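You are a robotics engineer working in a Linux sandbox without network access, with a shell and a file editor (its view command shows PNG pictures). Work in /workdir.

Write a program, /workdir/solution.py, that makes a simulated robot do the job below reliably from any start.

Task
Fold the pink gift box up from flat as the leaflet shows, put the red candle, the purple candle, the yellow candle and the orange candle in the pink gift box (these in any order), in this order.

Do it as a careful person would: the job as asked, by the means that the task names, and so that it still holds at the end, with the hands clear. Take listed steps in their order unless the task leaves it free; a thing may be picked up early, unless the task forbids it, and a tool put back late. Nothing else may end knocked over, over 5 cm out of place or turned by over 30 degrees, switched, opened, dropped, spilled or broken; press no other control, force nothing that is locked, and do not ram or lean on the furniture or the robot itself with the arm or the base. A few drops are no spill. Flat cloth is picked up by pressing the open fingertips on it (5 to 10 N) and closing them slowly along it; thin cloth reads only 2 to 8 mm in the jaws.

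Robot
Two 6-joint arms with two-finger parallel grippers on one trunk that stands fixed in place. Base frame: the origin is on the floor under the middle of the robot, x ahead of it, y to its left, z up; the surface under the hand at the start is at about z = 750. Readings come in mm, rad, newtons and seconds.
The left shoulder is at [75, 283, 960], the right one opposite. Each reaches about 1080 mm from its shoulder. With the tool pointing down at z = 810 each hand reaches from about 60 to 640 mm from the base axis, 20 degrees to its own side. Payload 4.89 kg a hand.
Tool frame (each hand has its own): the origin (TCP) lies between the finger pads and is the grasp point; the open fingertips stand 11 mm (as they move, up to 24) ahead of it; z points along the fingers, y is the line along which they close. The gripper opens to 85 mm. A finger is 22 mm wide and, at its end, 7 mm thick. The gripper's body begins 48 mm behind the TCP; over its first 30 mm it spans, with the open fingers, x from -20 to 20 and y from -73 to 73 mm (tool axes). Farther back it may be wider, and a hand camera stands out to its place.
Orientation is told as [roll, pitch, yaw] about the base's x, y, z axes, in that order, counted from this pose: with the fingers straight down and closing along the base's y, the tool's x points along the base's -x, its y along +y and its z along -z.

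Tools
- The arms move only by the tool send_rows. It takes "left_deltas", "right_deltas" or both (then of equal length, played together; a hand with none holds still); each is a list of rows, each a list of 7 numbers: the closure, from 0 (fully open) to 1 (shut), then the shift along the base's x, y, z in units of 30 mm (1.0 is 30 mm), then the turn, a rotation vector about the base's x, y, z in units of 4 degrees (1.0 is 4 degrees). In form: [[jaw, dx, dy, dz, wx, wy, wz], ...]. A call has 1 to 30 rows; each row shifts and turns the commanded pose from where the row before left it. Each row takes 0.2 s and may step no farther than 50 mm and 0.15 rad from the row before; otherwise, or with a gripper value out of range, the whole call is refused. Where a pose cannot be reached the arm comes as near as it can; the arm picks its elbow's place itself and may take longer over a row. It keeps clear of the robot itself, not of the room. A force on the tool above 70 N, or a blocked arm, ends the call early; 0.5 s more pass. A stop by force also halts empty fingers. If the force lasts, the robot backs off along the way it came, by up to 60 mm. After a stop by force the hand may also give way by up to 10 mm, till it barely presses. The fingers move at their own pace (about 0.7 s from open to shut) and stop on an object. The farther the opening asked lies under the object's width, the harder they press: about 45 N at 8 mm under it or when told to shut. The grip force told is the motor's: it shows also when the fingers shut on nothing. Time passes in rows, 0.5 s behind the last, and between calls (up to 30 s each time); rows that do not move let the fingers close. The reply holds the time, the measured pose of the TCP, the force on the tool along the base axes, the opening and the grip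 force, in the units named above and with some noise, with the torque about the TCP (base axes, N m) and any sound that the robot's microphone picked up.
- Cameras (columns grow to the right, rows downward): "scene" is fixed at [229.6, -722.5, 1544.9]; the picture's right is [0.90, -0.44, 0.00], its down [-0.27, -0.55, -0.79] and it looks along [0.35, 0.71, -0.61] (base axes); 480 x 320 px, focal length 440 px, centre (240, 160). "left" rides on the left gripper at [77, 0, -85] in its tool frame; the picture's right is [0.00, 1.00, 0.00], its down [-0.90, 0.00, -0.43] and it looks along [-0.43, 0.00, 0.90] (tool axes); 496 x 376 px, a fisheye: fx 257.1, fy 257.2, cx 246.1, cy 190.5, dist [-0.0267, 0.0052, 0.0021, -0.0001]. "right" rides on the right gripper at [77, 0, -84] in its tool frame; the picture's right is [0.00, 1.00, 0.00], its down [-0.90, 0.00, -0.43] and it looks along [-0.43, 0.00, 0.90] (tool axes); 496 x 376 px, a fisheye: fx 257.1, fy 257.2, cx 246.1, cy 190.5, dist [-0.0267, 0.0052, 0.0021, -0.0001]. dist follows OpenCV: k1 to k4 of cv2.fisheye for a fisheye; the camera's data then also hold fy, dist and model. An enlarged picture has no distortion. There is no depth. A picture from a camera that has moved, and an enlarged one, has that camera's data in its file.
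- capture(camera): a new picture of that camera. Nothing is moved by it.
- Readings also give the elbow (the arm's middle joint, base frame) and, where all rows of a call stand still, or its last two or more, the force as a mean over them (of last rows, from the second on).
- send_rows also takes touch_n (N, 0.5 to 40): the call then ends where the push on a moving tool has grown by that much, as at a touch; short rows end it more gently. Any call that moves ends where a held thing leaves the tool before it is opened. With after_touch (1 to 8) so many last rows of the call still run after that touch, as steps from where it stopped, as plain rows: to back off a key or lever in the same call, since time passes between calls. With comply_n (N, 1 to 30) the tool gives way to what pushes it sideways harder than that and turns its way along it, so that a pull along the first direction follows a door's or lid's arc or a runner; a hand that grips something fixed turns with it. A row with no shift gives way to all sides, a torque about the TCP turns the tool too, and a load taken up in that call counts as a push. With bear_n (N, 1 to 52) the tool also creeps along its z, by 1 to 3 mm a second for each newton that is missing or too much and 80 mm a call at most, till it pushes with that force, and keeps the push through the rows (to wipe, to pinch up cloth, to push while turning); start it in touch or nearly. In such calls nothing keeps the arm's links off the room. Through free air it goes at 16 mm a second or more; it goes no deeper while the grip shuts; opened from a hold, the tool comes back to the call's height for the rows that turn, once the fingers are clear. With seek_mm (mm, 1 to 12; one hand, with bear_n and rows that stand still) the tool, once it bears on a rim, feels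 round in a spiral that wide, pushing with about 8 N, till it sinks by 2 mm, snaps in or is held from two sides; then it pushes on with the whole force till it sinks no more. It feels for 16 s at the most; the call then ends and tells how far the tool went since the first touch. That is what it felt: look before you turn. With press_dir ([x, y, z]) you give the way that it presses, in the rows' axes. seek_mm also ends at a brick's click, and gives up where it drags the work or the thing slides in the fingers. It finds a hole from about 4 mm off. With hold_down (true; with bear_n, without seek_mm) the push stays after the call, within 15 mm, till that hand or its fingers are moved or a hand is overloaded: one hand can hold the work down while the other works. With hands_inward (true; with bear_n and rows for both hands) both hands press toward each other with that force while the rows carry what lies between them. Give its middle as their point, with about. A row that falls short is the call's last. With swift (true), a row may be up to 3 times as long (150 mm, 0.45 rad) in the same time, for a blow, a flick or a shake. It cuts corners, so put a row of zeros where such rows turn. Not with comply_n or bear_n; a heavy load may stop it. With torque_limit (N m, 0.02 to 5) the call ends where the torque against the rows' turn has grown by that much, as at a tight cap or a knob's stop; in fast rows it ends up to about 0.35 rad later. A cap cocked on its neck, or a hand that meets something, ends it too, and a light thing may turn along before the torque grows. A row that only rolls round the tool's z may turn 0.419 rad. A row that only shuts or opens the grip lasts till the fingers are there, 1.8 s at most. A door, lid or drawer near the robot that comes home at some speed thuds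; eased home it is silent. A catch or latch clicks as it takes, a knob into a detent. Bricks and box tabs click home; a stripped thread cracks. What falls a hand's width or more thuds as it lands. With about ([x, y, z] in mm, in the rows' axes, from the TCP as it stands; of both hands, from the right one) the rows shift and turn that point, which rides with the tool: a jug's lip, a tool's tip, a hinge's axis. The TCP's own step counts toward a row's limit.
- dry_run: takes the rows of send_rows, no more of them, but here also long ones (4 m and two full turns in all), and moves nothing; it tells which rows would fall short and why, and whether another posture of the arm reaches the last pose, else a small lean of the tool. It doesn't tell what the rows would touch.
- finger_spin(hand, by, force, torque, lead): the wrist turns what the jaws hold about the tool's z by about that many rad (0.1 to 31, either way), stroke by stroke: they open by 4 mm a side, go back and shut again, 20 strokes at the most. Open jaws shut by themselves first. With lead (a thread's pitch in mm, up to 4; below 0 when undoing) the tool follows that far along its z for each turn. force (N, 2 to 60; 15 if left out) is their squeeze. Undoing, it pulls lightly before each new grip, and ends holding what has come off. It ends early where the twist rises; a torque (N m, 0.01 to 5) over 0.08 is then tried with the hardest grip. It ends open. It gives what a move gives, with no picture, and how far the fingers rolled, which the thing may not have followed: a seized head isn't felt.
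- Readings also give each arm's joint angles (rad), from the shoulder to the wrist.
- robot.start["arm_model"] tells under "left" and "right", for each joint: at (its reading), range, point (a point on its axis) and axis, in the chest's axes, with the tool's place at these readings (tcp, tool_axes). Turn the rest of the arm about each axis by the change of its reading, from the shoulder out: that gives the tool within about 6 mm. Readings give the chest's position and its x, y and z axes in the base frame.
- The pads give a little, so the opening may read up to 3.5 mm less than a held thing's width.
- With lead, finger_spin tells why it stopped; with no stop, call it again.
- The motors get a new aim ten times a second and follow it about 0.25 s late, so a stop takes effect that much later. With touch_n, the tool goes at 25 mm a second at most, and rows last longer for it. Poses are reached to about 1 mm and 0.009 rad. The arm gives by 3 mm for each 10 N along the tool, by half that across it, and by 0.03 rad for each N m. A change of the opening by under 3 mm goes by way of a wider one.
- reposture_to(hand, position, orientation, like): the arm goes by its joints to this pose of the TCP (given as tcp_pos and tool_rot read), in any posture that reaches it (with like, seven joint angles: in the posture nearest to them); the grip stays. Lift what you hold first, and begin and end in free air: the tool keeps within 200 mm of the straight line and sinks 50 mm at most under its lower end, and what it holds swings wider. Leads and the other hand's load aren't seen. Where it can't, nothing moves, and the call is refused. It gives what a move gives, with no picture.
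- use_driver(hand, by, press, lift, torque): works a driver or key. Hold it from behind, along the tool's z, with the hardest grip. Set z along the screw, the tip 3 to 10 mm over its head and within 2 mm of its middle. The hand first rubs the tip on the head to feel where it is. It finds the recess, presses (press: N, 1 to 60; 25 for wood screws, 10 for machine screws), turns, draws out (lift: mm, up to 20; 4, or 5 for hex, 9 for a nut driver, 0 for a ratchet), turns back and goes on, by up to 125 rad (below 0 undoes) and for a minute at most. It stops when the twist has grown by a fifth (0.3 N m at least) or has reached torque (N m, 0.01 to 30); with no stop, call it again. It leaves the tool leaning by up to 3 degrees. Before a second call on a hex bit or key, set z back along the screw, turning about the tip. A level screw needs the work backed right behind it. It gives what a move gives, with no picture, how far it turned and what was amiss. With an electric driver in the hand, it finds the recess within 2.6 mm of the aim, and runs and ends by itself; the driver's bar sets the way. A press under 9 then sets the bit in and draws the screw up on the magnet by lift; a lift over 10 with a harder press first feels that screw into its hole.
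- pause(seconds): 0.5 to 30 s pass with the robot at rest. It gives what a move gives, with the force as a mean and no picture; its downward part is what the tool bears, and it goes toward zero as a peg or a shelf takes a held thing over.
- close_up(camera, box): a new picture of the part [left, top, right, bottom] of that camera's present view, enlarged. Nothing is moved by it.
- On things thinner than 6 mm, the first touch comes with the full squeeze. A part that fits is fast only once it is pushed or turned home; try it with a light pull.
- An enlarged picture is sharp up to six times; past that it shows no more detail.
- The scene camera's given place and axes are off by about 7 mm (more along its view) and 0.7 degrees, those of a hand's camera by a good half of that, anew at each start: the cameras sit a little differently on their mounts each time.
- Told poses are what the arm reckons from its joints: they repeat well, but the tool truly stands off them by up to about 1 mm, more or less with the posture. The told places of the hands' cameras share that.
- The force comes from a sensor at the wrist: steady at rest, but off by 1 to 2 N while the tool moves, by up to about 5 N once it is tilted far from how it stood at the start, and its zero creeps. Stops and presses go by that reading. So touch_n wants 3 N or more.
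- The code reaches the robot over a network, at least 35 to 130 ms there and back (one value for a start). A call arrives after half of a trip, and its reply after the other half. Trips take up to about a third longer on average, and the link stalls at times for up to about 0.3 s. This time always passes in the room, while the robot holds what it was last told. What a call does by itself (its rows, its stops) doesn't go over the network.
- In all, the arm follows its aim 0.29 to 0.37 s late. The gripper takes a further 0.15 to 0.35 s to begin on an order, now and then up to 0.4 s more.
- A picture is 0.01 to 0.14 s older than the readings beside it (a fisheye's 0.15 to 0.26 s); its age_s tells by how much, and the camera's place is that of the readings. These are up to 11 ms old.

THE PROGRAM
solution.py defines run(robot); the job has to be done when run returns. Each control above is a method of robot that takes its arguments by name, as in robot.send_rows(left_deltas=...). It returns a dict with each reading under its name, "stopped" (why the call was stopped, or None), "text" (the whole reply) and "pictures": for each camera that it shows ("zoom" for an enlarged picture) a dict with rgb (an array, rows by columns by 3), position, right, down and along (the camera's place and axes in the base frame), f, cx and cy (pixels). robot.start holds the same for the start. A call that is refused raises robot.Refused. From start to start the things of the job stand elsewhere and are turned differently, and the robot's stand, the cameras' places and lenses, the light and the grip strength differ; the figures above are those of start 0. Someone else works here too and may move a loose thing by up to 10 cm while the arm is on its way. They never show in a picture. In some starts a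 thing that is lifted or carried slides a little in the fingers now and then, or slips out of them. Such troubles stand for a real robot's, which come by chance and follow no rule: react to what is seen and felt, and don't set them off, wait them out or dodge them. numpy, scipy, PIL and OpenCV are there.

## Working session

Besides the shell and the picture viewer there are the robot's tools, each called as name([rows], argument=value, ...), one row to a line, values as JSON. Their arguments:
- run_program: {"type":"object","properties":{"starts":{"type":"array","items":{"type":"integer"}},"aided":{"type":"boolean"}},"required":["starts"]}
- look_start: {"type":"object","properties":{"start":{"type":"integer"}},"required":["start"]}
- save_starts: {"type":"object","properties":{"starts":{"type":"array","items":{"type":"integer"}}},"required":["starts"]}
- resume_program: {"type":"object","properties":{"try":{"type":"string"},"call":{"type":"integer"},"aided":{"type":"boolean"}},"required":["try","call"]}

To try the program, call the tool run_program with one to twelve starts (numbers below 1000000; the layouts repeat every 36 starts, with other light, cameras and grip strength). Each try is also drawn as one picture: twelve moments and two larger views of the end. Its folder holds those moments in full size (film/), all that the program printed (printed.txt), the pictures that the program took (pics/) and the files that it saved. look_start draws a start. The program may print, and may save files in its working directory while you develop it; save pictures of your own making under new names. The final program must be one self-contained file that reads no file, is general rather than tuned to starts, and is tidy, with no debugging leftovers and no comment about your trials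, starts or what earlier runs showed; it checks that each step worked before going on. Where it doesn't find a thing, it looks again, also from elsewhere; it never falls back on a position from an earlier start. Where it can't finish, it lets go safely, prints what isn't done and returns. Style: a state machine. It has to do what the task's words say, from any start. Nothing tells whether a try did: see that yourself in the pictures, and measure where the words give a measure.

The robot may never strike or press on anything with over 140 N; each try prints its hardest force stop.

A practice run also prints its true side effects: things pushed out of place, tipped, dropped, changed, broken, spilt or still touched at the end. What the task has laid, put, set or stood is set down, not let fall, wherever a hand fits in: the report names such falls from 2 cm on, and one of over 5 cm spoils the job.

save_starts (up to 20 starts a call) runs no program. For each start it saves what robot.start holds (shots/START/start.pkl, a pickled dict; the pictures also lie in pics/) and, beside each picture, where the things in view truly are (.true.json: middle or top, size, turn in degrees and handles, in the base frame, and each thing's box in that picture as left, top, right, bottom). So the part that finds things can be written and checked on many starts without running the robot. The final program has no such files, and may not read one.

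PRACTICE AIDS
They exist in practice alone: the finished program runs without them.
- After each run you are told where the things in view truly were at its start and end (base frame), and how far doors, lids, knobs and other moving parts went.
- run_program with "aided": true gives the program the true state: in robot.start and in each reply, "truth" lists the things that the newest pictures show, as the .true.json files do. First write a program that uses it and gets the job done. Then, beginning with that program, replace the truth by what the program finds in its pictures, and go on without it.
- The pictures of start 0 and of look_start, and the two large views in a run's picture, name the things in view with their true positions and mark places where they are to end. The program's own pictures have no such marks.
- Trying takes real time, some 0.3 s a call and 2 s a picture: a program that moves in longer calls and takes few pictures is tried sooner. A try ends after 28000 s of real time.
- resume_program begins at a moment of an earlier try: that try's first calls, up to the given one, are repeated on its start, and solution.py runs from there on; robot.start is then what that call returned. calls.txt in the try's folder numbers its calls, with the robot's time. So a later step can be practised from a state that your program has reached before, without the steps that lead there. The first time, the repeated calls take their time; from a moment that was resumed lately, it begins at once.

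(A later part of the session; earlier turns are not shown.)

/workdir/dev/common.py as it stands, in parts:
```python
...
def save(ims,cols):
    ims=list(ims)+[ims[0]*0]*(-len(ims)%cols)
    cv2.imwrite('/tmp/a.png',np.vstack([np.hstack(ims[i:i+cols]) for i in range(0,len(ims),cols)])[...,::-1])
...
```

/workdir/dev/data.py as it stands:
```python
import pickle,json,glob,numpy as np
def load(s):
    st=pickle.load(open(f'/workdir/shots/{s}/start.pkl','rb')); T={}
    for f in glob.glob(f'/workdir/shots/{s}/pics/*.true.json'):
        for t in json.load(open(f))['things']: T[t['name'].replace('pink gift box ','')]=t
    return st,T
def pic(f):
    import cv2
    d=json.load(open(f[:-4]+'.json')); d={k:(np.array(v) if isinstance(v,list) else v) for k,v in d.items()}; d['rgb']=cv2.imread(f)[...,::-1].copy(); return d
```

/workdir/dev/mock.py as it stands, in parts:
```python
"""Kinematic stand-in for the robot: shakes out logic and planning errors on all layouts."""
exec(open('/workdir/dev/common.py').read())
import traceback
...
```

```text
truly, at the start (base frame, mm): pink gift box middle [438.0, 204.0, 751.0], turned 74.0 degrees; red candle middle [400.0, 568.0, 769.0], turned -53.0 degrees; pink gift box inside top [434.0, 205.0, 753.0], turned 74.0 degrees; purple candle middle [499.0, 612.0, 769.0], turned -30.0 degrees; yellow candle middle [560.0, -6.0, 769.0], turned 16.0 degrees; orange candle middle [470.0, 1.0, 769.0], turned 129.0 degrees; pink gift box left front ear middle [493.0, 60.0, 751.0], turned to 0.0 degrees (shut 90.0, open 0.0); pink gift box left outer wall middle [404.0, 84.0, 751.0], turned to 0.0 degrees (shut 90.0, open 0.0); pink gift box left wall top middle [396.0, 55.0, 751.0], turned to 0.0 degrees (shut 90.0, open 0.0); pink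 gift box left inner wall middle [388.0, 27.0, 751.0], turned to 0.0 degrees (shut 90.0, open 0.0); pink gift box front wall middle [528.0, 179.0, 751.0], turned to 0.0 degrees (shut 90.0, open 0.0); pink gift box left back ear middle [316.0, 110.0, 751.0], turned to 0.0 degrees (shut 90.0, open 0.0); pink gift box back wall middle [349.0, 230.0, 751.0], turned to 0.0 degrees (shut 90.0, open 0.0); pink gift box right front ear middle [561.0, 299.0, 751.0], turned to 0.0 degrees (shut 90.0, open 0.0); pink gift box right inner wall middle [488.0, 382.0, 751.0], turned to 0.0 degrees (shut 90.0, open 0.0); pink gift box right outer wall middle [472.0, 325.0, 751.0], turned to 0.0 degrees (shut 90.0, open 0.0)
truly, at the end (base frame, mm): pink gift box middle [463.0, 197.0, 751.0], turned -66.0 degrees; red candle middle [480.0, 142.0, 772.0], turned -129.0 degrees; pink gift box inside top [466.0, 199.0, 753.0], turned -66.0 degrees; purple candle middle [436.0, 245.0, 772.0], turned -30.0 degrees; yellow candle middle [487.0, 207.0, 772.0], turned 62.0 degrees; orange candle middle [429.0, 180.0, 772.0], turned 174.0 degrees; pink gift box left wall top middle [424.0, 284.0, 804.0], turned to 91.1 degrees (shut 90.0, open 0.0); pink gift box left outer wall middle [422.0, 287.0, 778.0], turned to 89.4 degrees (shut 90.0, open 0.0); pink gift box left inner wall middle [425.0, 281.0, 778.0], turned to 88.1 degrees (shut 90.0, open 0.0); pink gift box left front ear middle [388.0, 268.0, 779.0], turned to 89.5 degrees (shut 90.0, open 0.0); pink gift box back wall middle [524.0, 225.0, 778.0], turned to 89.2 degrees (shut 90.0, open 0.0); pink gift box front wall middle [401.0, 169.0, 778.0], turned to 86.1 degrees (shut 90.0, open 0.0)
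truly, parts that move: pink gift box left front ear turns from 90 (shut) to 0 (open) degrees: 0 at the start, -28.6 to 143 on the way, 89.5 at the end; pink gift box left outer wall turns from 90 (shut) to 0 (open) degrees: 0 at the start, 0 to 90.5 on the way, 89.4 at the end; pink gift box left wall top turns from 90 (shut) to 0 (open) degrees: 0 at the start, -0.1 to 99.2 on the way, 91.1 at the end; pink gift box left inner wall turns from 90 (shut) to 0 (open) degrees: 0 at the start, -0.1 to 108.5 on the way, 88.1 at the end; pink gift box front wall turns from 90 (shut) to 0 (open) degrees: 0 at the start, 0 to 147 on the way, 86.1 at the end; pink gift box left back ear turns from 90 (shut) to 0 (open) degrees: 0 at the start, -48.6 to 145.7 on the way, 89.6 at the end; pink gift box back wall turns from 90 (shut) to 0 (open) degrees: 0 at the start, 0 to 151.8 on the way, 89.2 at the end; pink gift box right front ear turns from 90 (shut) to 0 (open) degrees: 0 at the start, -28.6 to 140.3 on the way, 89.5 at the end
done

start 128: the program ran to its end; ended at 735 s after 297 calls; force stops 0; side effects: none; picture: runs/075_start128/film.png
truly, at the start (base frame, mm): pink gift box middle [710.0, -443.0, 751.0], turned -125.0 degrees; red candle middle [830.0, -181.0, 769.0], turned -87.0 degrees; pink gift box inside top [713.0, -446.0, 753.0], turned -125.0 degrees; purple candle middle [964.0, -358.0, 769.0], turned -104.0 degrees; yellow candle middle [554.0, -394.0, 769.0], turned -171.0 degrees; orange candle middle [503.0, -635.0, 769.0], turned 49.0 degrees; pink gift box right front ear middle [563.0, -492.0, 751.0], turned to 0.0 degrees (shut 90.0, open 0.0); green t-shirt middle [379.0, -766.0, 781.0], its own corners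 (two of the hem, then the upper outer ends) [[335.0, -770.0, 752.0], [384.0, -737.0, 751.0], [416.0, -683.0, 751.0], [370.0, -826.0, 751.0]], the middle of its top edge [438.0, -734.0, 769.0], 20% lying open; pink gift box right inner wall middle [603.0, -594.0, 751.0], turned to 0.0 degrees (shut 90.0, open 0.0); pink gift box right wall top middle [620.0, -570.0, 751.0], turned to 0.0 degrees (shut 90.0, open 0.0); pink gift box right outer wall middle [638.0, -545.0, 751.0], turned to 0.0 degrees (shut 90.0, open 0.0); pink gift box left front ear middle [707.0, -289.0, 751.0], turned to 0.0 degrees (shut 90.0, open 0.0); pink gift box front wall middle [634.0, -390.0, 751.0], turned to 0.0 degrees (shut 90.0, open 0.0)
truly, at the end (base frame, mm): pink gift box middle [674.0, -419.0, 751.0], turned 166.0 degrees; red candle middle [618.0, -410.0, 772.0], turned -102.0 degrees; pink gift box inside top [673.0, -423.0, 753.0], turned 166.0 degrees; purple candle middle [728.0, -438.0, 772.0], turned -119.0 degrees; yellow candle middle [682.0, -394.0, 772.0], turned -125.0 degrees; orange candle middle [667.0, -454.0, 772.0], turned 139.0 degrees; green t-shirt middle [379.0, -766.0, 781.0], its own corners (two of the hem, then the upper outer ends) [[335.0, -770.0, 752.0], [384.0, -737.0, 751.0], [416.0, -683.0, 751.0], [370.0, -826.0, 751.0]], the middle of its top edge [438.0, -734.0, 769.0], 20% lying open; pink gift box right back ear middle [573.0, -433.0, 779.0], turned to 89.5 degrees (shut 90.0, open 0.0); pink gift box right wall top middle [582.0, -396.0, 805.0], turned to 86.8 degrees (shut 90.0, open 0.0); pink gift box right outer wall middle [579.0, -395.0, 778.0], turned to 89.4 degrees (shut 90.0, open 0.0); pink gift box right inner wall middle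 [586.0, -397.0, 779.0], turned to 92.4 degrees (shut 90.0, open 0.0); pink gift box back wall middle [657.0, -486.0, 778.0], turned to 86.1 degrees (shut 90.0, open 0.0)
truly, parts that move: pink gift box right front ear turns from 90 (shut) to 0 (open) degrees: 0 at the start, -54.3 to 143.4 on the way, 89.6 at the end; pink gift box right inner wall turns from 90 (shut) to 0 (open) degrees: 0 at the start, 0 to 106.8 on the way, 92.4 at the end; pink gift box right wall top turns from 90 (shut) to 0 (open) degrees: 0 at the start, 0 to 97.9 on the way, 86.8 at the end; pink gift box right outer wall turns from 90 (shut) to 0 (open) degrees: 0 at the start, 0 to 89.8 on the way, 89.4 at the end; pink gift box left front ear turns from 90 (shut) to 0 (open) degrees: 0 at the start, -54.3 to 145.8 on the way, 89.6 at the end; pink gift box front wall turns from 90 (shut) to 0 (open) degrees: 0 at the start, 0 to 153.5 on the way, 89.8 at the end; pink gift box left outer wall turns from 90 (shut) to 0 (open) degrees: 0 at the start, 0 to 90.1 on the way, 89.4 at the end; pink gift box back wall turns from 90 (shut) to 0 (open) degrees: 0 at the start, 0 to 147 on the way, 86.1 at the end
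done

start 129: the program ran to its end; ended at 676 s after 263 calls; force stops 0; side effects: none; picture: runs/075_start129/film.png
truly, at the start (base frame, mm): pink gift box middle [648.0, -342.0, 751.0], turned 30.0 degrees; red candle middle [859.0, -126.0, 769.0], turned 153.0 degrees; pink gift box inside top [646.0, -338.0, 753.0], turned 30.0 degrees; purple candle middle [934.0, -364.0, 769.0], turned 80.0 degrees; yellow candle middle [409.0, -531.0, 769.0], turned 42.0 degrees; orange candle middle [605.0, -624.0, 769.0], turned -128.0 degrees; pink gift box left inner wall middle [489.0, -435.0, 751.0], turned to 0.0 degrees (shut 90.0, open 0.0); pink gift box left wall top middle [514.0, -420.0, 751.0], turned to 0.0 degrees (shut 90.0, open 0.0); pink gift box left front ear middle [587.0, -484.0, 751.0], turned to 0.0 degrees (shut 90.0, open 0.0); pink gift box left outer wall middle [540.0, -405.0, 751.0], turned to 0.0 degrees (shut 90.0, open 0.0); green t-shirt middle [308.0, -766.0, 781.0], its own corners (two of the hem, then the upper outer ends) [[264.0, -770.0, 752.0], [313.0, -737.0, 751.0], [346.0, -683.0, 751.0], [300.0, -826.0, 751.0]], the middle of its top edge [367.0, -734.0, 769.0], 20% lying open; pink gift box left back ear middle [494.0, -326.0, 751.0], turned to 0.0 degrees (shut 90.0, open 0.0); pink gift box front wall middle [695.0, -422.0, 751.0], turned to 0.0 degrees (shut 90.0, open 0.0); pink gift box back wall middle [601.0, -262.0, 751.0], turned to 0.0 degrees (shut 90.0, open 0.0); pink gift box right back ear middle [709.0, -200.0, 751.0], turned to 0.0 degrees (shut 90.0, open 0.0); cream ribbon reel middle [699.0, -826.0, 760.0], turned -135.0 degrees
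truly, at the end (base frame, mm): pink gift box middle [640.0, -349.0, 751.0], turned 1.0 degrees; red candle middle [694.0, -354.0, 772.0], turned 138.0 degrees; pink gift box inside top [640.0, -345.0, 753.0], turned 1.0 degrees; purple candle middle [584.0, -353.0, 772.0], turned 94.0 degrees; yellow candle middle [642.0, -380.0, 772.0], turned 132.0 degrees; orange candle middle [640.0, -321.0, 772.0], turned -38.0 degrees; green t-shirt middle [308.0, -766.0, 781.0], its own corners (two of the hem, then the upper outer ends) [[264.0, -770.0, 752.0], [313.0, -737.0, 751.0], [346.0, -683.0, 751.0], [300.0, -826.0, 751.0]], the middle of its top edge [367.0, -734.0, 769.0], 20% lying open; pink gift box left front ear middle [546.0, -389.0, 779.0], turned to 89.5 degrees (shut 90.0, open 0.0); pink gift box left wall top middle [545.0, -350.0, 805.0], turned to 88.8 degrees (shut 90.0, open 0.0); pink gift box left outer wall middle [542.0, -350.0, 778.0], turned to 89.4 degrees (shut 90.0, open 0.0); pink gift box left inner wall middle [549.0, -350.0, 779.0], turned to 90.4 degrees (shut 90.0, open 0.0)
truly, parts that move: pink gift box left inner wall turns from 90 (shut) to 0 (open) degrees: 0 at the start, 0 to 109.3 on the way, 90.4 at the end; pink gift box left wall top turns from 90 (shut) to 0 (open) degrees: 0 at the start, 0 to 97.9 on the way, 88.8 at the end; pink gift box left front ear turns from 90 (shut) to 0 (open) degrees: 0 at the start, -41.3 to 140.4 on the way, 89.5 at the end; pink gift box left outer wall turns from 90 (shut) to 0 (open) degrees: 0 at the start, 0 to 90.5 on the way, 89.4 at the end; pink gift box left back ear turns from 90 (shut) to 0 (open) degrees: 0 at the start, -48.4 to 144.1 on the way, 89.6 at the end; pink gift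 box front wall turns from 90 (shut) to 0 (open) degrees: 0 at the start, 0 to 150 on the way, 86.1 at the end; pink gift box back wall turns from 90 (shut) to 0 (open) degrees: 0 at the start, 0 to 151.8 on the way, 89.5 at the end; pink gift box right back ear turns from 90 (shut) to 0 (open) degrees: 0 at the start, -48.4 to 145.2 on the way, 89.6 at the end
done

start 130: the program ran to its end; ended at 726 s after 286 calls; force stops 0; side effects: none; picture: runs/075_start130/film.png
truly, at the start (base frame, mm): pink gift box middle [791.0, 340.0, 751.0], turned 96.0 degrees; red candle middle [926.0, 596.0, 769.0], turned -149.0 degrees; pink gift box inside top [787.0, 340.0, 753.0], turned 96.0 degrees; purple candle middle [694.0, 590.0, 769.0], turned -154.0 degrees; yellow candle middle [679.0, -66.0, 769.0], turned -17.0 degrees; orange candle middle [763.0, -29.0, 769.0], turned 92.0 degrees; pink gift box right back ear middle [687.0, 455.0, 751.0], turned to 0.0 degrees (shut 90.0, open 0.0); pink gift box back wall middle [698.0, 331.0, 751.0], turned to 0.0 degrees (shut 90.0, open 0.0); pink gift box right outer wall middle [778.0, 465.0, 751.0], turned to 0.0 degrees (shut 90.0, open 0.0); pink gift box right wall top middle [775.0, 495.0, 751.0], turned to 0.0 degrees (shut 90.0, open 0.0); pink gift box right inner wall middle [772.0, 524.0, 751.0], turned to 0.0 degrees (shut 90.0, open 0.0); green t-shirt middle [809.0, -224.0, 781.0], its own corners (two of the hem, then the upper outer ends) [[781.0, -258.0, 752.0], [792.0, -200.0, 751.0], [777.0, -138.0, 751.0], [846.0, -272.0, 751.0]], the middle of its top edge [829.0, -160.0, 769.0], 20% lying open; pink gift box left back ear middle [712.0, 207.0, 751.0], turned to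 0.0 degrees (shut 90.0, open 0.0); pink gift box right front ear middle [870.0, 473.0, 751.0], turned to 0.0 degrees (shut 90.0, open 0.0)
truly, at the end (base frame, mm): pink gift box middle [784.0, 293.0, 751.0], turned -134.0 degrees; red candle middle [824.0, 334.0, 772.0], turned 166.0 degrees; pink gift box inside top [787.0, 290.0, 753.0], turned -134.0 degrees; purple candle middle [760.0, 315.0, 772.0], turned -139.0 degrees; yellow candle middle [744.0, 252.0, 772.0], turned 58.0 degrees; orange candle middle [806.0, 272.0, 772.0], turned 93.0 degrees; pink gift box right front ear middle [690.0, 251.0, 779.0], turned to 89.5 degrees (shut 90.0, open 0.0)
truly, parts that move: pink gift box right back ear turns from 90 (shut) to 0 (open) degrees: 0 at the start, -52.1 to 142.8 on the way, 89.6 at the end; pink gift box back wall turns from 90 (shut) to 0 (open) degrees: 0 at the start, 0 to 152.8 on the way, 89 at the end; pink gift box right outer wall turns from 90 (shut) to 0 (open) degrees: 0 at the start, 0 to 90.2 on the way, 89.4 at the end; pink gift box right wall top turns from 90 (shut) to 0 (open) degrees: 0 at the start, 0 to 98.9 on the way, 89.5 at the end; pink gift box right inner wall turns from 90 (shut) to 0 (open) degrees: 0 at the start, 0 to 108.9 on the way, 89.7 at the end; pink gift box left back ear turns from 90 (shut) to 0 (open) degrees: 0 at the start, -52.1 to 145.8 on the way, 89.6 at the end; pink gift box right front ear turns from 90 (shut) to 0 (open) degrees: 0 at the start, -27.9 to 140.5 on the way, 89.5 at the end; pink gift box front wall turns from 90 (shut) to 0 (open) degrees: 0 at the start, 0 to 146.7 on the way, 86 at the end
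done

start 131: the program ran to its end; ended at 664 s after 260 calls; force stops 0; side effects: none; picture: runs/075_start131/film.png
truly, at the start (base frame, mm): pink gift box middle [696.0, -357.0, 751.0], turned -64.0 degrees; red candle middle [815.0, -91.0, 769.0], turned -81.0 degrees; pink gift box inside top [700.0, -356.0, 753.0], turned -64.0 degrees; purple candle middle [966.0, -111.0, 769.0], turned 79.0 degrees; yellow candle middle [483.0, -374.0, 769.0], turned -118.0 degrees; orange candle middle [553.0, -557.0, 769.0], turned -147.0 degrees; green t-shirt middle [379.0, -695.0, 781.0], its own corners (two of the hem, then the upper outer ends) [[335.0, -699.0, 752.0], [384.0, -666.0, 751.0], [416.0, -612.0, 751.0], [370.0, -755.0, 751.0]], the middle of its top edge [438.0, -664.0, 769.0], 20% lying open; pink gift box left inner wall middle [617.0, -191.0, 751.0], turned to 0.0 degrees (shut 90.0, open 0.0); pink gift box front wall middle [612.0, -398.0, 751.0], turned to 0.0 degrees (shut 90.0, open 0.0); pink gift box left wall top middle [629.0, -218.0, 751.0], turned to 0.0 degrees (shut 90.0, open 0.0); pink gift box left back ear middle [725.0, -206.0, 751.0], turned to 0.0 degrees (shut 90.0, open 0.0); pink gift box right front ear middle [667.0, -509.0, 751.0], turned to 0.0 degrees (shut 90.0, open 0.0); pink gift box left outer wall middle [642.0, -245.0, 751.0], turned to 0.0 degrees (shut 90.0, open 0.0); pink gift box left front ear middle [560.0, -285.0, 751.0], turned to 0.0 degrees (shut 90.0, open 0.0); pink gift box right outer wall middle [750.0, -470.0, 751.0], turned to 0.0 degrees (shut 90.0, open 0.0); pink gift box right wall top middle [763.0, -497.0, 751.0], turned to 0.0 degrees (shut 90.0, open 0.0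)
truly, at the end (base frame, mm): pink gift box middle [697.0, -343.0, 751.0], turned -174.0 degrees; red candle middle [641.0, -348.0, 772.0], turned -81.0 degrees; pink gift box inside top [697.0, -347.0, 753.0], turned -174.0 degrees; purple candle middle [752.0, -339.0, 772.0], turned 63.0 degrees; yellow candle middle [694.0, -315.0, 772.0], turned -43.0 degrees; orange candle middle [700.0, -375.0, 772.0], turned 153.0 degrees; green t-shirt middle [379.0, -695.0, 781.0], its own corners (two of the hem, then the upper outer ends) [[335.0, -699.0, 752.0], [384.0, -666.0, 751.0], [416.0, -612.0, 751.0], [370.0, -755.0, 751.0]], the middle of its top edge [438.0, -664.0, 769.0], 20% lying open; pink gift box right back ear middle [606.0, -392.0, 779.0], turned to 89.5 degrees (shut 90.0, open 0.0)
truly, parts that move: pink gift box left inner wall turns from 90 (shut) to 0 (open) degrees: 0 at the start, 0 to 105 on the way, 90.8 at the end; pink gift box front wall turns from 90 (shut) to 0 (open) degrees: 0 at the start, 0 to 152.4 on the way, 89.7 at the end; pink gift box left wall top turns from 90 (shut) to 0 (open) degrees: 0 at the start, 0 to 98.9 on the way, 88.4 at the end; pink gift box left back ear turns from 90 (shut) to 0 (open) degrees: 0 at the start, -31.5 to 142.4 on the way, 89.5 at the end; pink gift box right front ear turns from 90 (shut) to 0 (open) degrees: 0 at the start, -50.6 to 142.7 on the way, 89.6 at the end; pink gift box left outer wall turns from 90 (shut) to 0 (open) degrees: 0 at the start, 0 to 90 on the way, 89.4 at the end; pink gift box left front ear turns from 90 (shut) to 0 (open) degrees: 0 at the start, -50.6 to 145.9 on the way, 89.6 at the end; pink gift box right outer wall turns from 90 (shut) to 0 (open) degrees: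 0 at the start, 0 to 90.1 on the way, 89.4 at the end
done

start 132: the program ran to its end; ended at 686 s after 273 calls; force stops 0; side effects: none; picture: runs/075_start132/film.png
truly, at the start (base frame, mm): pink gift box middle [676.0, -371.0, 751.0], turned 33.0 degrees; red candle middle [842.0, -135.0, 769.0], turned 104.0 degrees; pink gift box inside top [674.0, -368.0, 753.0], turned 33.0 degrees; purple candle middle [917.0, -197.0, 769.0], turned -61.0 degrees; yellow candle middle [423.0, -588.0, 769.0], turned 124.0 degrees; orange candle middle [553.0, -600.0, 769.0], turned 54.0 degrees; pink gift box left inner wall middle [521.0, -471.0, 751.0], turned to 0.0 degrees (shut 90.0, open 0.0); pink gift box left wall top middle [546.0, -455.0, 751.0], turned to 0.0 degrees (shut 90.0, open 0.0); pink gift box left back ear middle [522.0, -361.0, 751.0], turned to 0.0 degrees (shut 90.0, open 0.0); pink gift box left outer wall middle [571.0, -439.0, 751.0], turned to 0.0 degrees (shut 90.0, open 0.0); pink gift box left front ear middle [621.0, -516.0, 751.0], turned to 0.0 degrees (shut 90.0, open 0.0); pink gift box right back ear middle [732.0, -227.0, 751.0], turned to 0.0 degrees (shut 90.0, open 0.0); pink gift box back wall middle [626.0, -293.0, 751.0], turned to 0.0 degrees (shut 90.0, open 0.0); pink gift box front wall middle [727.0, -449.0, 751.0], turned to 0.0 degrees (shut 90.0, open 0.0); pink gift box right outer wall middle [782.0, -304.0, 751.0], turned to 0.0 degrees (shut 90.0, open 0.0); pink gift box right wall top middle [807.0, -287.0, 751.0], turned to 0.0 degrees (shut 90.0, open 0.0)
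truly, at the end (base frame, mm): pink gift box middle [679.0, -354.0, 751.0], turned 4.0 degrees; red candle middle [682.0, -392.0, 772.0], turned -46.0 degrees; pink gift box inside top [679.0, -350.0, 753.0], turned 4.0 degrees; purple candle middle [734.0, -349.0, 772.0], turned -76.0 degrees; yellow candle middle [624.0, -359.0, 772.0], turned 169.0 degrees; orange candle middle [678.0, -328.0, 772.0], turned 158.0 degrees; green t-shirt middle [344.0, -801.0, 781.0], its own corners (two of the hem, then the upper outer ends) [[299.0, -805.0, 752.0], [348.0, -772.0, 751.0], [381.0, -718.0, 751.0], [335.0, -861.0, 751.0]], the middle of its top edge [403.0, -770.0, 769.0], 20% lying open; pink gift box left front ear middle [587.0, -399.0, 779.0], turned to 89.5 degrees (shut 90.0, open 0.0); pink gift box left wall top middle [584.0, -360.0, 805.0], turned to 89.3 degrees (shut 90.0, open 0.0)
truly, parts that move: pink gift box left inner wall turns from 90 (shut) to 0 (open) degrees: 0 at the start, -0.8 to 107.9 on the way, 89.9 at the end; pink gift box left wall top turns from 90 (shut) to 0 (open) degrees: 0 at the start, 0 to 98.7 on the way, 89.3 at the end; pink gift box left back ear turns from 90 (shut) to 0 (open) degrees: 0 at the start, -50.2 to 143 on the way, 89.6 at the end; pink gift box left outer wall turns from 90 (shut) to 0 (open) degrees: 0 at the start, 0 to 90.3 on the way, 89.4 at the end; pink gift box left front ear turns from 90 (shut) to 0 (open) degrees: 0 at the start, -31.4 to 139.9 on the way, 89.5 at the end; pink gift box right back ear turns from 90 (shut) to 0 (open) degrees: 0 at the start, -50.2 to 144.8 on the way, 89.6 at the end; pink gift box back wall turns from 90 (shut) to 0 (open) degrees: 0 at the start, 0 to 152.3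 on the way, 89.5 at the end; pink gift box front wall turns from 90 (shut) to 0 (open) degrees: 0 at the start, 0 to 147.6 on the way, 86.1 at the end
done

start 133: the program ran to its end; ended at 673 s after 259 calls; force stops 0; side effects: none; picture: runs/075_start133/film.png
truly, at the start (base frame, mm): pink gift box middle [681.0, -402.0, 751.0], turned -86.0 degrees; red candle middle [893.0, -191.0, 769.0], turned 31.0 degrees; pink gift box inside top [685.0, -402.0, 753.0], turned -86.0 degrees; purple candle middle [992.0, -352.0, 769.0], turned 55.0 degrees; yellow candle middle [429.0, -519.0, 769.0], turned -170.0 degrees; orange candle middle [503.0, -604.0, 769.0], turned 140.0 degrees; pink gift box right front ear middle [597.0, -533.0, 751.0], turned to 0.0 degrees (shut 90.0, open 0.0); pink gift box front wall middle [588.0, -409.0, 751.0], turned to 0.0 degrees (shut 90.0, open 0.0); pink gift box left front ear middle [581.0, -284.0, 751.0], turned to 0.0 degrees (shut 90.0, open 0.0); pink gift box left inner wall middle [669.0, -219.0, 751.0], turned to 0.0 degrees (shut 90.0, open 0.0); green t-shirt middle [344.0, -801.0, 781.0], its own corners (two of the hem, then the upper outer ends) [[299.0, -805.0, 752.0], [348.0, -772.0, 751.0], [381.0, -718.0, 751.0], [335.0, -861.0, 751.0]], the middle of its top edge [403.0, -770.0, 769.0], 20% lying open; pink gift box right outer wall middle [689.0, -527.0, 751.0], turned to 0.0 degrees (shut 90.0, open 0.0); pink gift box right wall top middle [691.0, -557.0, 751.0], turned to 0.0 degrees (shut 90.0, open 0.0); pink gift box right inner wall middle [693.0, -586.0, 751.0], turned to 0.0 degrees (shut 90.0, open 0.0); pink gift box left wall top middle [670.0, -248.0, 751.0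], turned to 0.0 degrees (shut 90.0, open 0.0); pink gift box left outer wall middle [672.0, -278.0, 751.0], turned to 0.0 degrees (shut 90.0, open 0.0)
truly, at the end (base frame, mm): pink gift box middle [664.0, -402.0, 751.0], turned -176.0 degrees; red candle middle [606.0, -408.0, 772.0], turned 1.0 degrees; pink gift box inside top [664.0, -406.0, 753.0], turned -176.0 degrees; purple candle middle [719.0, -397.0, 772.0], turned 55.0 degrees; yellow candle middle [662.0, -370.0, 772.0], turned -84.0 degrees; orange candle middle [667.0, -438.0, 772.0], turned 95.0 degrees; green t-shirt middle [344.0, -801.0, 781.0], its own corners (two of the hem, then the upper outer ends) [[299.0, -805.0, 752.0], [348.0, -772.0, 751.0], [381.0, -718.0, 751.0], [335.0, -861.0, 751.0]], the middle of its top edge [403.0, -770.0, 769.0], 20% lying open; pink gift box right back ear middle [572.0, -448.0, 779.0], turned to 89.5 degrees (shut 90.0, open 0.0); pink gift box right wall top middle [569.0, -409.0, 804.0], turned to 91.5 degrees (shut 90.0, open 0.0); pink gift box right outer wall middle [566.0, -409.0, 778.0], turned to 89.4 degrees (shut 90.0, open 0.0); pink gift box right inner wall middle [573.0, -409.0, 778.0], turned to 87.7 degrees (shut 90.0, open 0.0); pink gift box right front ear middle [566.0, -372.0, 777.0], turned to 89.6 degrees (shut 90.0, open 0.0)
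truly, parts that move: pink gift box right front ear turns from 90 (shut) to 0 (open) degrees: 0 at the start, -51.8 to 143.3 on the way, 89.6 at the end; pink gift box front wall turns from 90 (shut) to 0 (open) degrees: 0 at the start, 0 to 152.7 on the way, 89.3 at the end; pink gift box left front ear turns from 90 (shut) to 0 (open) degrees: 0 at the start, -51.8 to 143.7 on the way, 89.6 at the end; pink gift box left inner wall turns from 90 (shut) to 0 (open) degrees: 0 at the start, 0 to 108.3 on the way, 90.9 at the end; pink gift box right outer wall turns from 90 (shut) to 0 (open) degrees: 0 at the start, 0 to 90.5 on the way, 89.4 at the end; pink gift box right wall top turns from 90 (shut) to 0 (open) degrees: 0 at the start, 0 to 98.7 on the way, 91.5 at the end; pink gift box right inner wall turns from 90 (shut) to 0 (open) degrees: 0 at the start, -0.7 to 107.8 on the way, 87.7 at the end; pink gift box left wall top turns from 90 (shut) to 0 (open) degrees: 0 at the start, 0 to 99.1 on the way, 88.3 at the end
done

start 134: the program ran to its end; ended at 669 s after 261 calls; force stops 0; side effects: none; picture: runs/075_start134/film.png
truly, at the start (base frame, mm): pink gift box middle [798.0, -347.0, 751.0], turned 98.0 degrees; red candle middle [836.0, -84.0, 769.0], turned 93.0 degrees; pink gift box inside top [794.0, -347.0, 753.0], turned 98.0 degrees; purple candle middle [952.0, -96.0, 769.0], turned 148.0 degrees; yellow candle middle [472.0, -493.0, 769.0], turned -108.0 degrees; orange candle middle [559.0, -538.0, 769.0], turned 117.0 degrees; pink gift box right inner wall middle [771.0, -165.0, 751.0], turned to 0.0 degrees (shut 90.0, open 0.0); pink gift box right wall top middle [776.0, -194.0, 751.0], turned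 to 0.0 degrees (shut 90.0, open 0.0); pink gift box right back ear middle [689.0, -237.0, 751.0], turned to 0.0 degrees (shut 90.0, open 0.0); pink gift box right outer wall middle [780.0, -223.0, 751.0], turned to 0.0 degrees (shut 90.0, open 0.0); green t-shirt middle [379.0, -695.0, 781.0], its own corners (two of the hem, then the upper outer ends) [[335.0, -699.0, 752.0], [384.0, -666.0, 751.0], [416.0, -612.0, 751.0], [370.0, -755.0, 751.0]], the middle of its top edge [438.0, -664.0, 769.0], 20% lying open; pink gift box left back ear middle [726.0, -483.0, 751.0], turned to 0.0 degrees (shut 90.0, open 0.0); pink gift box back wall middle [706.0, -360.0, 751.0], turned to 0.0 degrees (shut 90.0, open 0.0); pink gift box right front ear middle [871.0, -210.0, 751.0], turned to 0.0 degrees (shut 90.0, open 0.0)
truly, at the end (base frame, mm): pink gift box middle [773.0, -340.0, 751.0], turned -91.0 degrees; red candle middle [803.0, -340.0, 772.0], turned 63.0 degrees; pink gift box inside top [777.0, -340.0, 753.0], turned -91.0 degrees; purple candle middle [771.0, -286.0, 772.0], turned -137.0 degrees; yellow candle middle [770.0, -396.0, 772.0], turned -18.0 degrees; orange candle middle [742.0, -339.0, 772.0], turned 131.0 degrees; green t-shirt middle [379.0, -695.0, 781.0], its own corners (two of the hem, then the upper outer ends) [[335.0, -699.0, 752.0], [384.0, -666.0, 751.0], [416.0, -612.0, 751.0], [370.0, -755.0, 751.0]], the middle of its top edge [438.0, -664.0, 769.0], 20% lying open
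truly, parts that move: pink gift box right inner wall turns from 90 (shut) to 0 (open) degrees: 0 at the start, 0 to 107.7 on the way, 90.6 at the end; pink gift box right wall top turns from 90 (shut) to 0 (open) degrees: 0 at the start, 0 to 99.2 on the way, 88.6 at the end; pink gift box right back ear turns from 90 (shut) to 0 (open) degrees: 0 at the start, -48.9 to 145.8 on the way, 89.6 at the end; pink gift box right outer wall turns from 90 (shut) to 0 (open) degrees: 0 at the start, 0 to 90.1 on the way, 89.4 at the end; pink gift box left back ear turns from 90 (shut) to 0 (open) degrees: 0 at the start, -48.9 to 141.6 on the way, 89.6 at the end; pink gift box back wall turns from 90 (shut) to 0 (open) degrees: 0 at the start, 0 to 151.9 on the way, 89.6 at the end; pink gift box right front ear turns from 90 (shut) to 0 (open) degrees: 0 at the start, -27.8 to 144.4 on the way, 89.6 at the end; pink gift box left outer wall turns from 90 (shut) to 0 (open) degrees: 0 at the start, 0 to 90.5 on the way, 89.5 at the end
done

start 135: the program ran to its end; ended at 709 s after 277 calls; force stops 0; side effects: none; picture: runs/075_start135/film.png
truly, at the start (base frame, mm): pink gift box middle [571.0, 190.0, 751.0], turned -72.0 degrees; red candle middle [514.0, 501.0, 769.0], turned 22.0 degrees; pink gift box inside top [575.0, 191.0, 753.0], turned -72.0 degrees; purple candle middle [711.0, 501.0, 769.0], turned -162.0 degrees; yellow candle middle [774.0, -22.0, 769.0], turned 139.0 degrees; orange candle middle [548.0, -42.0, 769.0], turned 134.0 degrees; pink gift box right inner wall middle [628.0, 14.0, 751.0], turned to 0.0 degrees (shut 90.0, open 0.0); pink gift box right wall top middle [619.0, 42.0, 751.0], turned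 to 0.0 degrees (shut 90.0, open 0.0); pink gift box right front ear middle [522.0, 43.0, 751.0], turned to 0.0 degrees (shut 90.0, open 0.0); pink gift box right outer wall middle [610.0, 71.0, 751.0], turned to 0.0 degrees (shut 90.0, open 0.0); pink gift box left inner wall middle [515.0, 365.0, 751.0], turned to 0.0 degrees (shut 90.0, open 0.0); green t-shirt middle [659.0, -274.0, 781.0], its own corners (two of the hem, then the upper outer ends) [[631.0, -308.0, 752.0], [642.0, -250.0, 751.0], [627.0, -188.0, 751.0], [696.0, -322.0, 751.0]], the middle of its top edge [679.0, -210.0, 769.0], 20% lying open; pink gift box right back ear middle [697.0, 99.0, 751.0], turned to 0.0 degrees (shut 90.0, open 0.0); pink gift box left wall top middle [524.0, 337.0, 751.0], turned to 0.0 degrees (shut 90.0, open 0.0); pink gift box left outer wall middle [533.0, 309.0, 751.0], turned to 0.0 degrees (shut 90.0, open 0.0); pink gift box left front ear middle [446.0, 280.0, 751.0], turned to 0.0 degrees (shut 90.0, open 0.0)
truly, at the end (base frame, mm): pink gift box middle [589.0, 198.0, 751.0], turned -3.0 degrees; red candle middle [646.0, 200.0, 772.0], turned -38.0 degrees; pink gift box inside top [590.0, 202.0, 753.0], turned -3.0 degrees; purple candle middle [534.0, 202.0, 772.0], turned -117.0 degrees; yellow candle middle [590.0, 236.0, 772.0], turned 94.0 degrees; orange candle middle [588.0, 166.0, 772.0], turned 103.0 degrees; pink gift box left wall top middle [494.0, 203.0, 805.0], turned to 90.3 degrees (shut 90.0, open 0.0); pink gift box left outer wall middle [491.0, 203.0, 778.0], turned to 89.4 degrees (shut 90.0, open 0.0); pink gift box left inner wall middle [498.0, 203.0, 778.0], turned to 89.0 degrees (shut 90.0, open 0.0); pink gift box front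 wall middle [586.0, 131.0, 778.0], turned to 89.6 degrees (shut 90.0, open 0.0); pink gift box back wall middle [593.0, 266.0, 778.0], turned to 86.2 degrees (shut 90.0, open 0.0); pink gift box right wall top middle [684.0, 193.0, 804.0], turned to 91.7 degrees (shut 90.0, open 0.0); pink gift box right inner wall middle [681.0, 193.0, 778.0], turned to 87.6 degrees (shut 90.0, open 0.0); pink gift box right outer wall middle [688.0, 193.0, 778.0], turned to 89.5 degrees (shut 90.0, open 0.0)
truly, parts that move: pink gift box right inner wall turns from 90 (shut) to 0 (open) degrees: 0 at the start, 0 to 108.5 on the way, 87.6 at the end; pink gift box right wall top turns from 90 (shut) to 0 (open) degrees: 0 at the start, 0 to 98.7 on the way, 91.7 at the end; pink gift box right front ear turns from 90 (shut) to 0 (open) degrees: 0 at the start, -47.1 to 147.4 on the way, 89.6 at the end; pink gift box right outer wall turns from 90 (shut) to 0 (open) degrees: 0 at the start, 0 to 90.5 on the way, 89.5 at the end; pink gift box left inner wall turns from 90 (shut) to 0 (open) degrees: 0 at the start, 0 to 108.9 on the way, 89 at the end; pink gift box right back ear turns from 90 (shut) to 0 (open) degrees: 0 at the start, -29.7 to 143 on the way, 89.5 at the end; pink gift box left wall top turns from 90 (shut) to 0 (open) degrees: 0 at the start, 0 to 99.1 on the way, 90.3 at the end; pink gift box left outer wall turns from 90 (shut) to 0 (open) degrees: 0 at the start, 0 to 90.5 on the way, 89.4 at the end
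done
```

```bash
cd /workdir; cat > /tmp/m.py <<'E'
exec(open('/workdir/dev/common.py').read())
ims=[]
for r in sorted(glob.glob('/workdir/runs/%s_*'%sys.argv[1])):
    f=sorted(glob.glob(r+'/pics/*.png'))[-1]; im=cv2.imread(f)[...,::-1][0:250,110:390].copy()
    cv2.putText(im,r[-3:],(3,14),0,.5,(0,0,255),2); ims.append(im)
save(ims,4)
E
python /tmp/m.py 075
```

```text
(no output)
```

View /tmp/a.png

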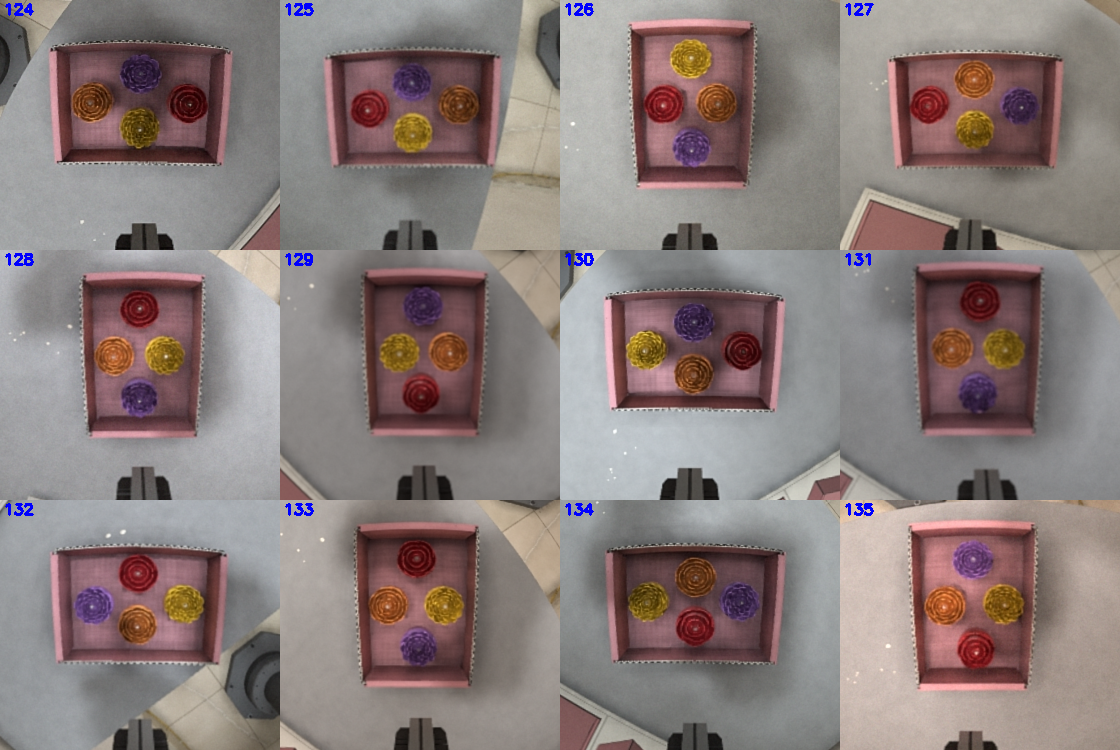

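run_program(starts=[118,120,136,137,138,139,140,141,142,143,144,145], aided=false)

```text
start 118: the program ran to its end; ended at 679 s after 268 calls; force stops 0; side effects: none; picture: runs/076_start118/film.png
truly, at the start (base frame, mm): pink gift box middle [649.0, 156.0, 751.0], turned -62.0 degrees; red candle middle [525.0, 483.0, 769.0], turned 54.0 degrees; pink gift box inside top [653.0, 158.0, 753.0], turned -62.0 degrees; purple candle middle [673.0, 487.0, 769.0], turned 84.0 degrees; yellow candle middle [536.0, -81.0, 769.0], turned 150.0 degrees; orange candle middle [823.0, -35.0, 769.0], turned -127.0 degrees; pink gift box right front ear middle [626.0, 3.0, 751.0], turned to 0.0 degrees (shut 90.0, open 0.0); pink gift box right wall top middle [722.0, 19.0, 751.0], turned to 0.0 degrees (shut 90.0, open 0.0); pink gift box right inner wall middle [735.0, -7.0, 751.0], turned to 0.0 degrees (shut 90.0, open 0.0); pink gift box right outer wall middle [708.0, 46.0, 751.0], turned to 0.0 degrees (shut 90.0, open 0.0); pink gift box front wall middle [567.0, 113.0, 751.0], turned to 0.0 degrees (shut 90.0, open 0.0); pink gift box left inner wall middle [564.0, 319.0, 751.0], turned to 0.0 degrees (shut 90.0, open 0.0); pink gift box left wall top middle [577.0, 293.0, 751.0], turned to 0.0 degrees (shut 90.0, open 0.0); pink gift box right back ear middle [789.0, 89.0, 751.0], turned to 0.0 degrees (shut 90.0, open 0.0); pink gift box left outer wall middle [591.0, 267.0, 751.0], turned to 0.0 degrees (shut 90.0, open 0.0); pink gift box left front ear middle [510.0, 224.0, 751.0], turned to 0.0 degrees (shut 90.0, open 0.0)
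truly, at the end (base frame, mm): pink gift box middle [644.0, 148.0, 751.0], turned -13.0 degrees; red candle middle [701.0, 134.0, 772.0], turned -25.0 degrees; pink gift box inside top [645.0, 152.0, 753.0], turned -13.0 degrees; purple candle middle [593.0, 167.0, 772.0], turned 159.0 degrees; yellow candle middle [652.0, 178.0, 772.0], turned 105.0 degrees; orange candle middle [636.0, 115.0, 772.0], turned 173.0 degrees; pink gift box left wall top middle [551.0, 170.0, 805.0], turned to 88.7 degrees (shut 90.0, open 0.0); pink gift box left outer wall middle [548.0, 170.0, 778.0], turned to 89.4 degrees (shut 90.0, open 0.0); pink gift box left inner wall middle [555.0, 169.0, 779.0], turned to 90.5 degrees (shut 90.0, open 0.0); pink gift box front wall middle [629.0, 83.0, 778.0], turned to 89.4 degrees (shut 90.0, open 0.0); pink gift box back wall middle [659.0, 215.0, 778.0], turned to 86.1 degrees (shut 90.0, open 0.0)
truly, parts that move: pink gift box right front ear turns from 90 (shut) to 0 (open) degrees: 0 at the start, -43.2 to 145.5 on the way, 89.6 at the end; pink gift box right wall top turns from 90 (shut) to 0 (open) degrees: 0 at the start, 0 to 99.2 on the way, 89.7 at the end; pink gift box right inner wall turns from 90 (shut) to 0 (open) degrees: 0 at the start, 0 to 107.5 on the way, 89.5 at the end; pink gift box right outer wall turns from 90 (shut) to 0 (open) degrees: 0 at the start, 0 to 90.3 on the way, 89.4 at the end; pink gift box front wall turns from 90 (shut) to 0 (open) degrees: 0 at the start, 0 to 150.4 on the way, 89.4 at the end; pink gift box left inner wall turns from 90 (shut) to 0 (open) degrees: 0 at the start, 0 to 109.1 on the way, 90.5 at the end; pink gift box left wall top turns from 90 (shut) to 0 (open) degrees: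 0 at the start, 0 to 99.1 on the way, 88.7 at the end; pink gift box right back ear turns from 90 (shut) to 0 (open) degrees: 0 at the start, -27.9 to 142.9 on the way, 89.5 at the end
setback in pack: left hand: stopped in row 8 (left hand): the held thing left the tool; the commanded pose is now the measured one
done

start 120: the program ran to its end; ended at 665 s after 268 calls; force stops 0; side effects: none; picture: runs/076_start120/film.png
truly, at the start (base frame, mm): pink gift box middle [777.0, -337.0, 751.0], turned 81.0 degrees; red candle middle [885.0, -87.0, 769.0], turned -48.0 degrees; pink gift box inside top [773.0, -336.0, 753.0], turned 81.0 degrees; purple candle middle [929.0, -156.0, 769.0], turned -92.0 degrees; yellow candle middle [549.0, -329.0, 769.0], turned -21.0 degrees; orange candle middle [609.0, -530.0, 769.0], turned -28.0 degrees; green t-shirt middle [379.0, -695.0, 781.0], its own corners (two of the hem, then the upper outer ends) [[335.0, -699.0, 752.0], [384.0, -666.0, 751.0], [416.0, -612.0, 751.0], [370.0, -755.0, 751.0]], the middle of its top edge [438.0, -664.0, 769.0], 20% lying open; pink gift box left back ear middle [666.0, -445.0, 751.0], turned to 0.0 degrees (shut 90.0, open 0.0); pink gift box left inner wall middle [747.0, -519.0, 751.0], turned to 0.0 degrees (shut 90.0, open 0.0); pink gift box back wall middle [685.0, -322.0, 751.0], turned to 0.0 degrees (shut 90.0, open 0.0); pink gift box left wall top middle [752.0, -490.0, 751.0], turned to 0.0 degrees (shut 90.0, open 0.0); pink gift box left outer wall middle [757.0, -460.0, 751.0], turned to 0.0 degrees (shut 90.0, open 0.0); pink gift box right back ear middle [707.0, -199.0, 751.0], turned to 0.0 degrees (shut 90.0, open 0.0)
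truly, at the end (base frame, mm): pink gift box middle [730.0, -341.0, 751.0], turned -19.0 degrees; red candle middle [676.0, -325.0, 772.0], turned -78.0 degrees; pink gift box inside top [732.0, -337.0, 753.0], turned -19.0 degrees; purple candle middle [782.0, -362.0, 772.0], turned -103.0 degrees; yellow candle middle [741.0, -312.0, 772.0], turned 22.0 degrees; orange candle middle [719.0, -371.0, 772.0], turned 32.0 degrees; green t-shirt middle [379.0, -695.0, 781.0], its own corners (two of the hem, then the upper outer ends) [[335.0, -699.0, 752.0], [384.0, -666.0, 751.0], [416.0, -612.0, 751.0], [370.0, -755.0, 751.0]], the middle of its top edge [438.0, -664.0, 769.0], 20% lying open
truly, parts that move: pink gift box left back ear turns from 90 (shut) to 0 (open) degrees: 0 at the start, -51.7 to 144.9 on the way, 89.6 at the end; pink gift box left inner wall turns from 90 (shut) to 0 (open) degrees: 0 at the start, 0 to 108.5 on the way, 88 at the end; pink gift box back wall turns from 90 (shut) to 0 (open) degrees: 0 at the start, 0 to 152.7 on the way, 89.5 at the end; pink gift box left wall top turns from 90 (shut) to 0 (open) degrees: 0 at the start, 0 to 99 on the way, 91.2 at the end; pink gift box left outer wall turns from 90 (shut) to 0 (open) degrees: 0 at the start, 0 to 90.5 on the way, 89.4 at the end; pink gift box right back ear turns from 90 (shut) to 0 (open) degrees: 0 at the start, -51.7 to 144.8 on the way, 89.6 at the end; pink gift box right outer wall turns from 90 (shut) to 0 (open) degrees: 0 at the start, 0 to 90.5 on the way, 89.4 at the end; pink gift box front wall turns from 90 (shut) to 0 (open) degrees: 0 at the start, 0 to 147.1 on the way, 86.1 at the end
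done

start 136: the program ran to its end; ended at 793 s after 296 calls; force stops 0; side effects: none; picture: runs/076_start136/film.png
truly, at the start (base frame, mm): pink gift box middle [675.0, 322.0, 751.0], turned 158.0 degrees; red candle middle [570.0, 516.0, 769.0], turned 111.0 degrees; pink gift box inside top [673.0, 319.0, 753.0], turned 158.0 degrees; purple candle middle [771.0, 515.0, 769.0], turned -39.0 degrees; yellow candle middle [870.0, -37.0, 769.0], turned 136.0 degrees; orange candle middle [610.0, 32.0, 769.0], turned -19.0 degrees; pink gift box right inner wall middle [504.0, 391.0, 751.0], turned to 0.0 degrees (shut 90.0, open 0.0); pink gift box right wall top middle [531.0, 380.0, 751.0], turned to 0.0 degrees (shut 90.0, open 0.0); pink gift box right outer wall middle [559.0, 369.0, 751.0], turned to 0.0 degrees (shut 90.0, open 0.0); pink gift box right back ear middle [525.0, 283.0, 751.0], turned to 0.0 degrees (shut 90.0, open 0.0); pink gift box right front ear middle [593.0, 454.0, 751.0], turned to 0.0 degrees (shut 90.0, open 0.0); pink gift box back wall middle [640.0, 236.0, 751.0], turned to 0.0 degrees (shut 90.0, open 0.0); pink gift box front wall middle [709.0, 409.0, 751.0], turned to 0.0 degrees (shut 90.0, open 0.0); green t-shirt middle [709.0, -274.0, 781.0], its own corners (two of the hem, then the upper outer ends) [[681.0, -308.0, 752.0], [692.0, -250.0, 751.0], [677.0, -188.0, 751.0], [746.0, -322.0, 751.0]], the middle of its top edge [729.0, -210.0, 769.0], 20% lying open; pink gift box left back ear middle [756.0, 191.0, 751.0], turned to 0.0 degrees (shut 90.0, open 0.0)
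truly, at the end (base frame, mm): pink gift box middle [624.0, 229.0, 751.0], turned 108.0 degrees; red candle middle [605.0, 281.0, 772.0], turned 126.0 degrees; pink gift box inside top [620.0, 228.0, 753.0], turned 108.0 degrees; purple candle middle [592.0, 218.0, 772.0], turned 20.0 degrees; yellow candle middle [640.0, 179.0, 772.0], turned -144.0 degrees; orange candle middle [653.0, 238.0, 772.0], turned 26.0 degrees; pink gift box back wall middle [561.0, 209.0, 778.0], turned to 89.3 degrees (shut 90.0, open 0.0); pink gift box right wall top middle [594.0, 320.0, 804.0], turned to 91.7 degrees (shut 90.0, open 0.0); pink gift box right inner wall middle [595.0, 316.0, 778.0], turned to 87.5 degrees (shut 90.0, open 0.0); pink gift box right outer wall middle [593.0, 323.0, 778.0], turned to 89.4 degrees (shut 90.0, open 0.0); pink gift box left wall top middle [654.0, 139.0, 805.0], turned to 88.0 degrees (shut 90.0, open 0.0); pink gift box left inner wall middle [653.0, 143.0, 779.0], turned to 91.2 degrees (shut 90.0, open 0.0); pink gift box left outer wall middle [655.0, 136.0, 778.0], turned to 89.4 degrees (shut 90.0, open 0.0); pink gift box front wall middle [689.0, 251.0, 778.0], turned to 86.0 degrees (shut 90.0, open 0.0)
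truly, parts that move: pink gift box right inner wall turns from 90 (shut) to 0 (open) degrees: 0 at the start, 0 to 108.8 on the way, 87.5 at the end; pink gift box right wall top turns from 90 (shut) to 0 (open) degrees: 0 at the start, -0.1 to 98.5 on the way, 91.7 at the end; pink gift box right outer wall turns from 90 (shut) to 0 (open) degrees: 0 at the start, 0 to 90.5 on the way, 89.4 at the end; pink gift box right back ear turns from 90 (shut) to 0 (open) degrees: 0 at the start, -49.5 to 147.3 on the way, 89.6 at the end; pink gift box right front ear turns from 90 (shut) to 0 (open) degrees: 0 at the start, -30.7 to 146.2 on the way, 89.5 at the end; pink gift box back wall turns from 90 (shut) to 0 (open) degrees: 0 at the start, 0 to 152.1 on the way, 89.3 at the end; pink gift box front wall turns from 90 (shut) to 0 (open) degrees: 0 at the start, 0 to 147.5 on the way, 86 at the end; pink gift box left back ear turns from 90 (shut) to 0 (open) degrees: 0 at the start, -49.5 to 143.6 on the way, 89.6 at the end
done

start 137: the program ran to its end; ended at 756 s after 305 calls; force stops 0; side effects: none; picture: runs/076_start137/film.png
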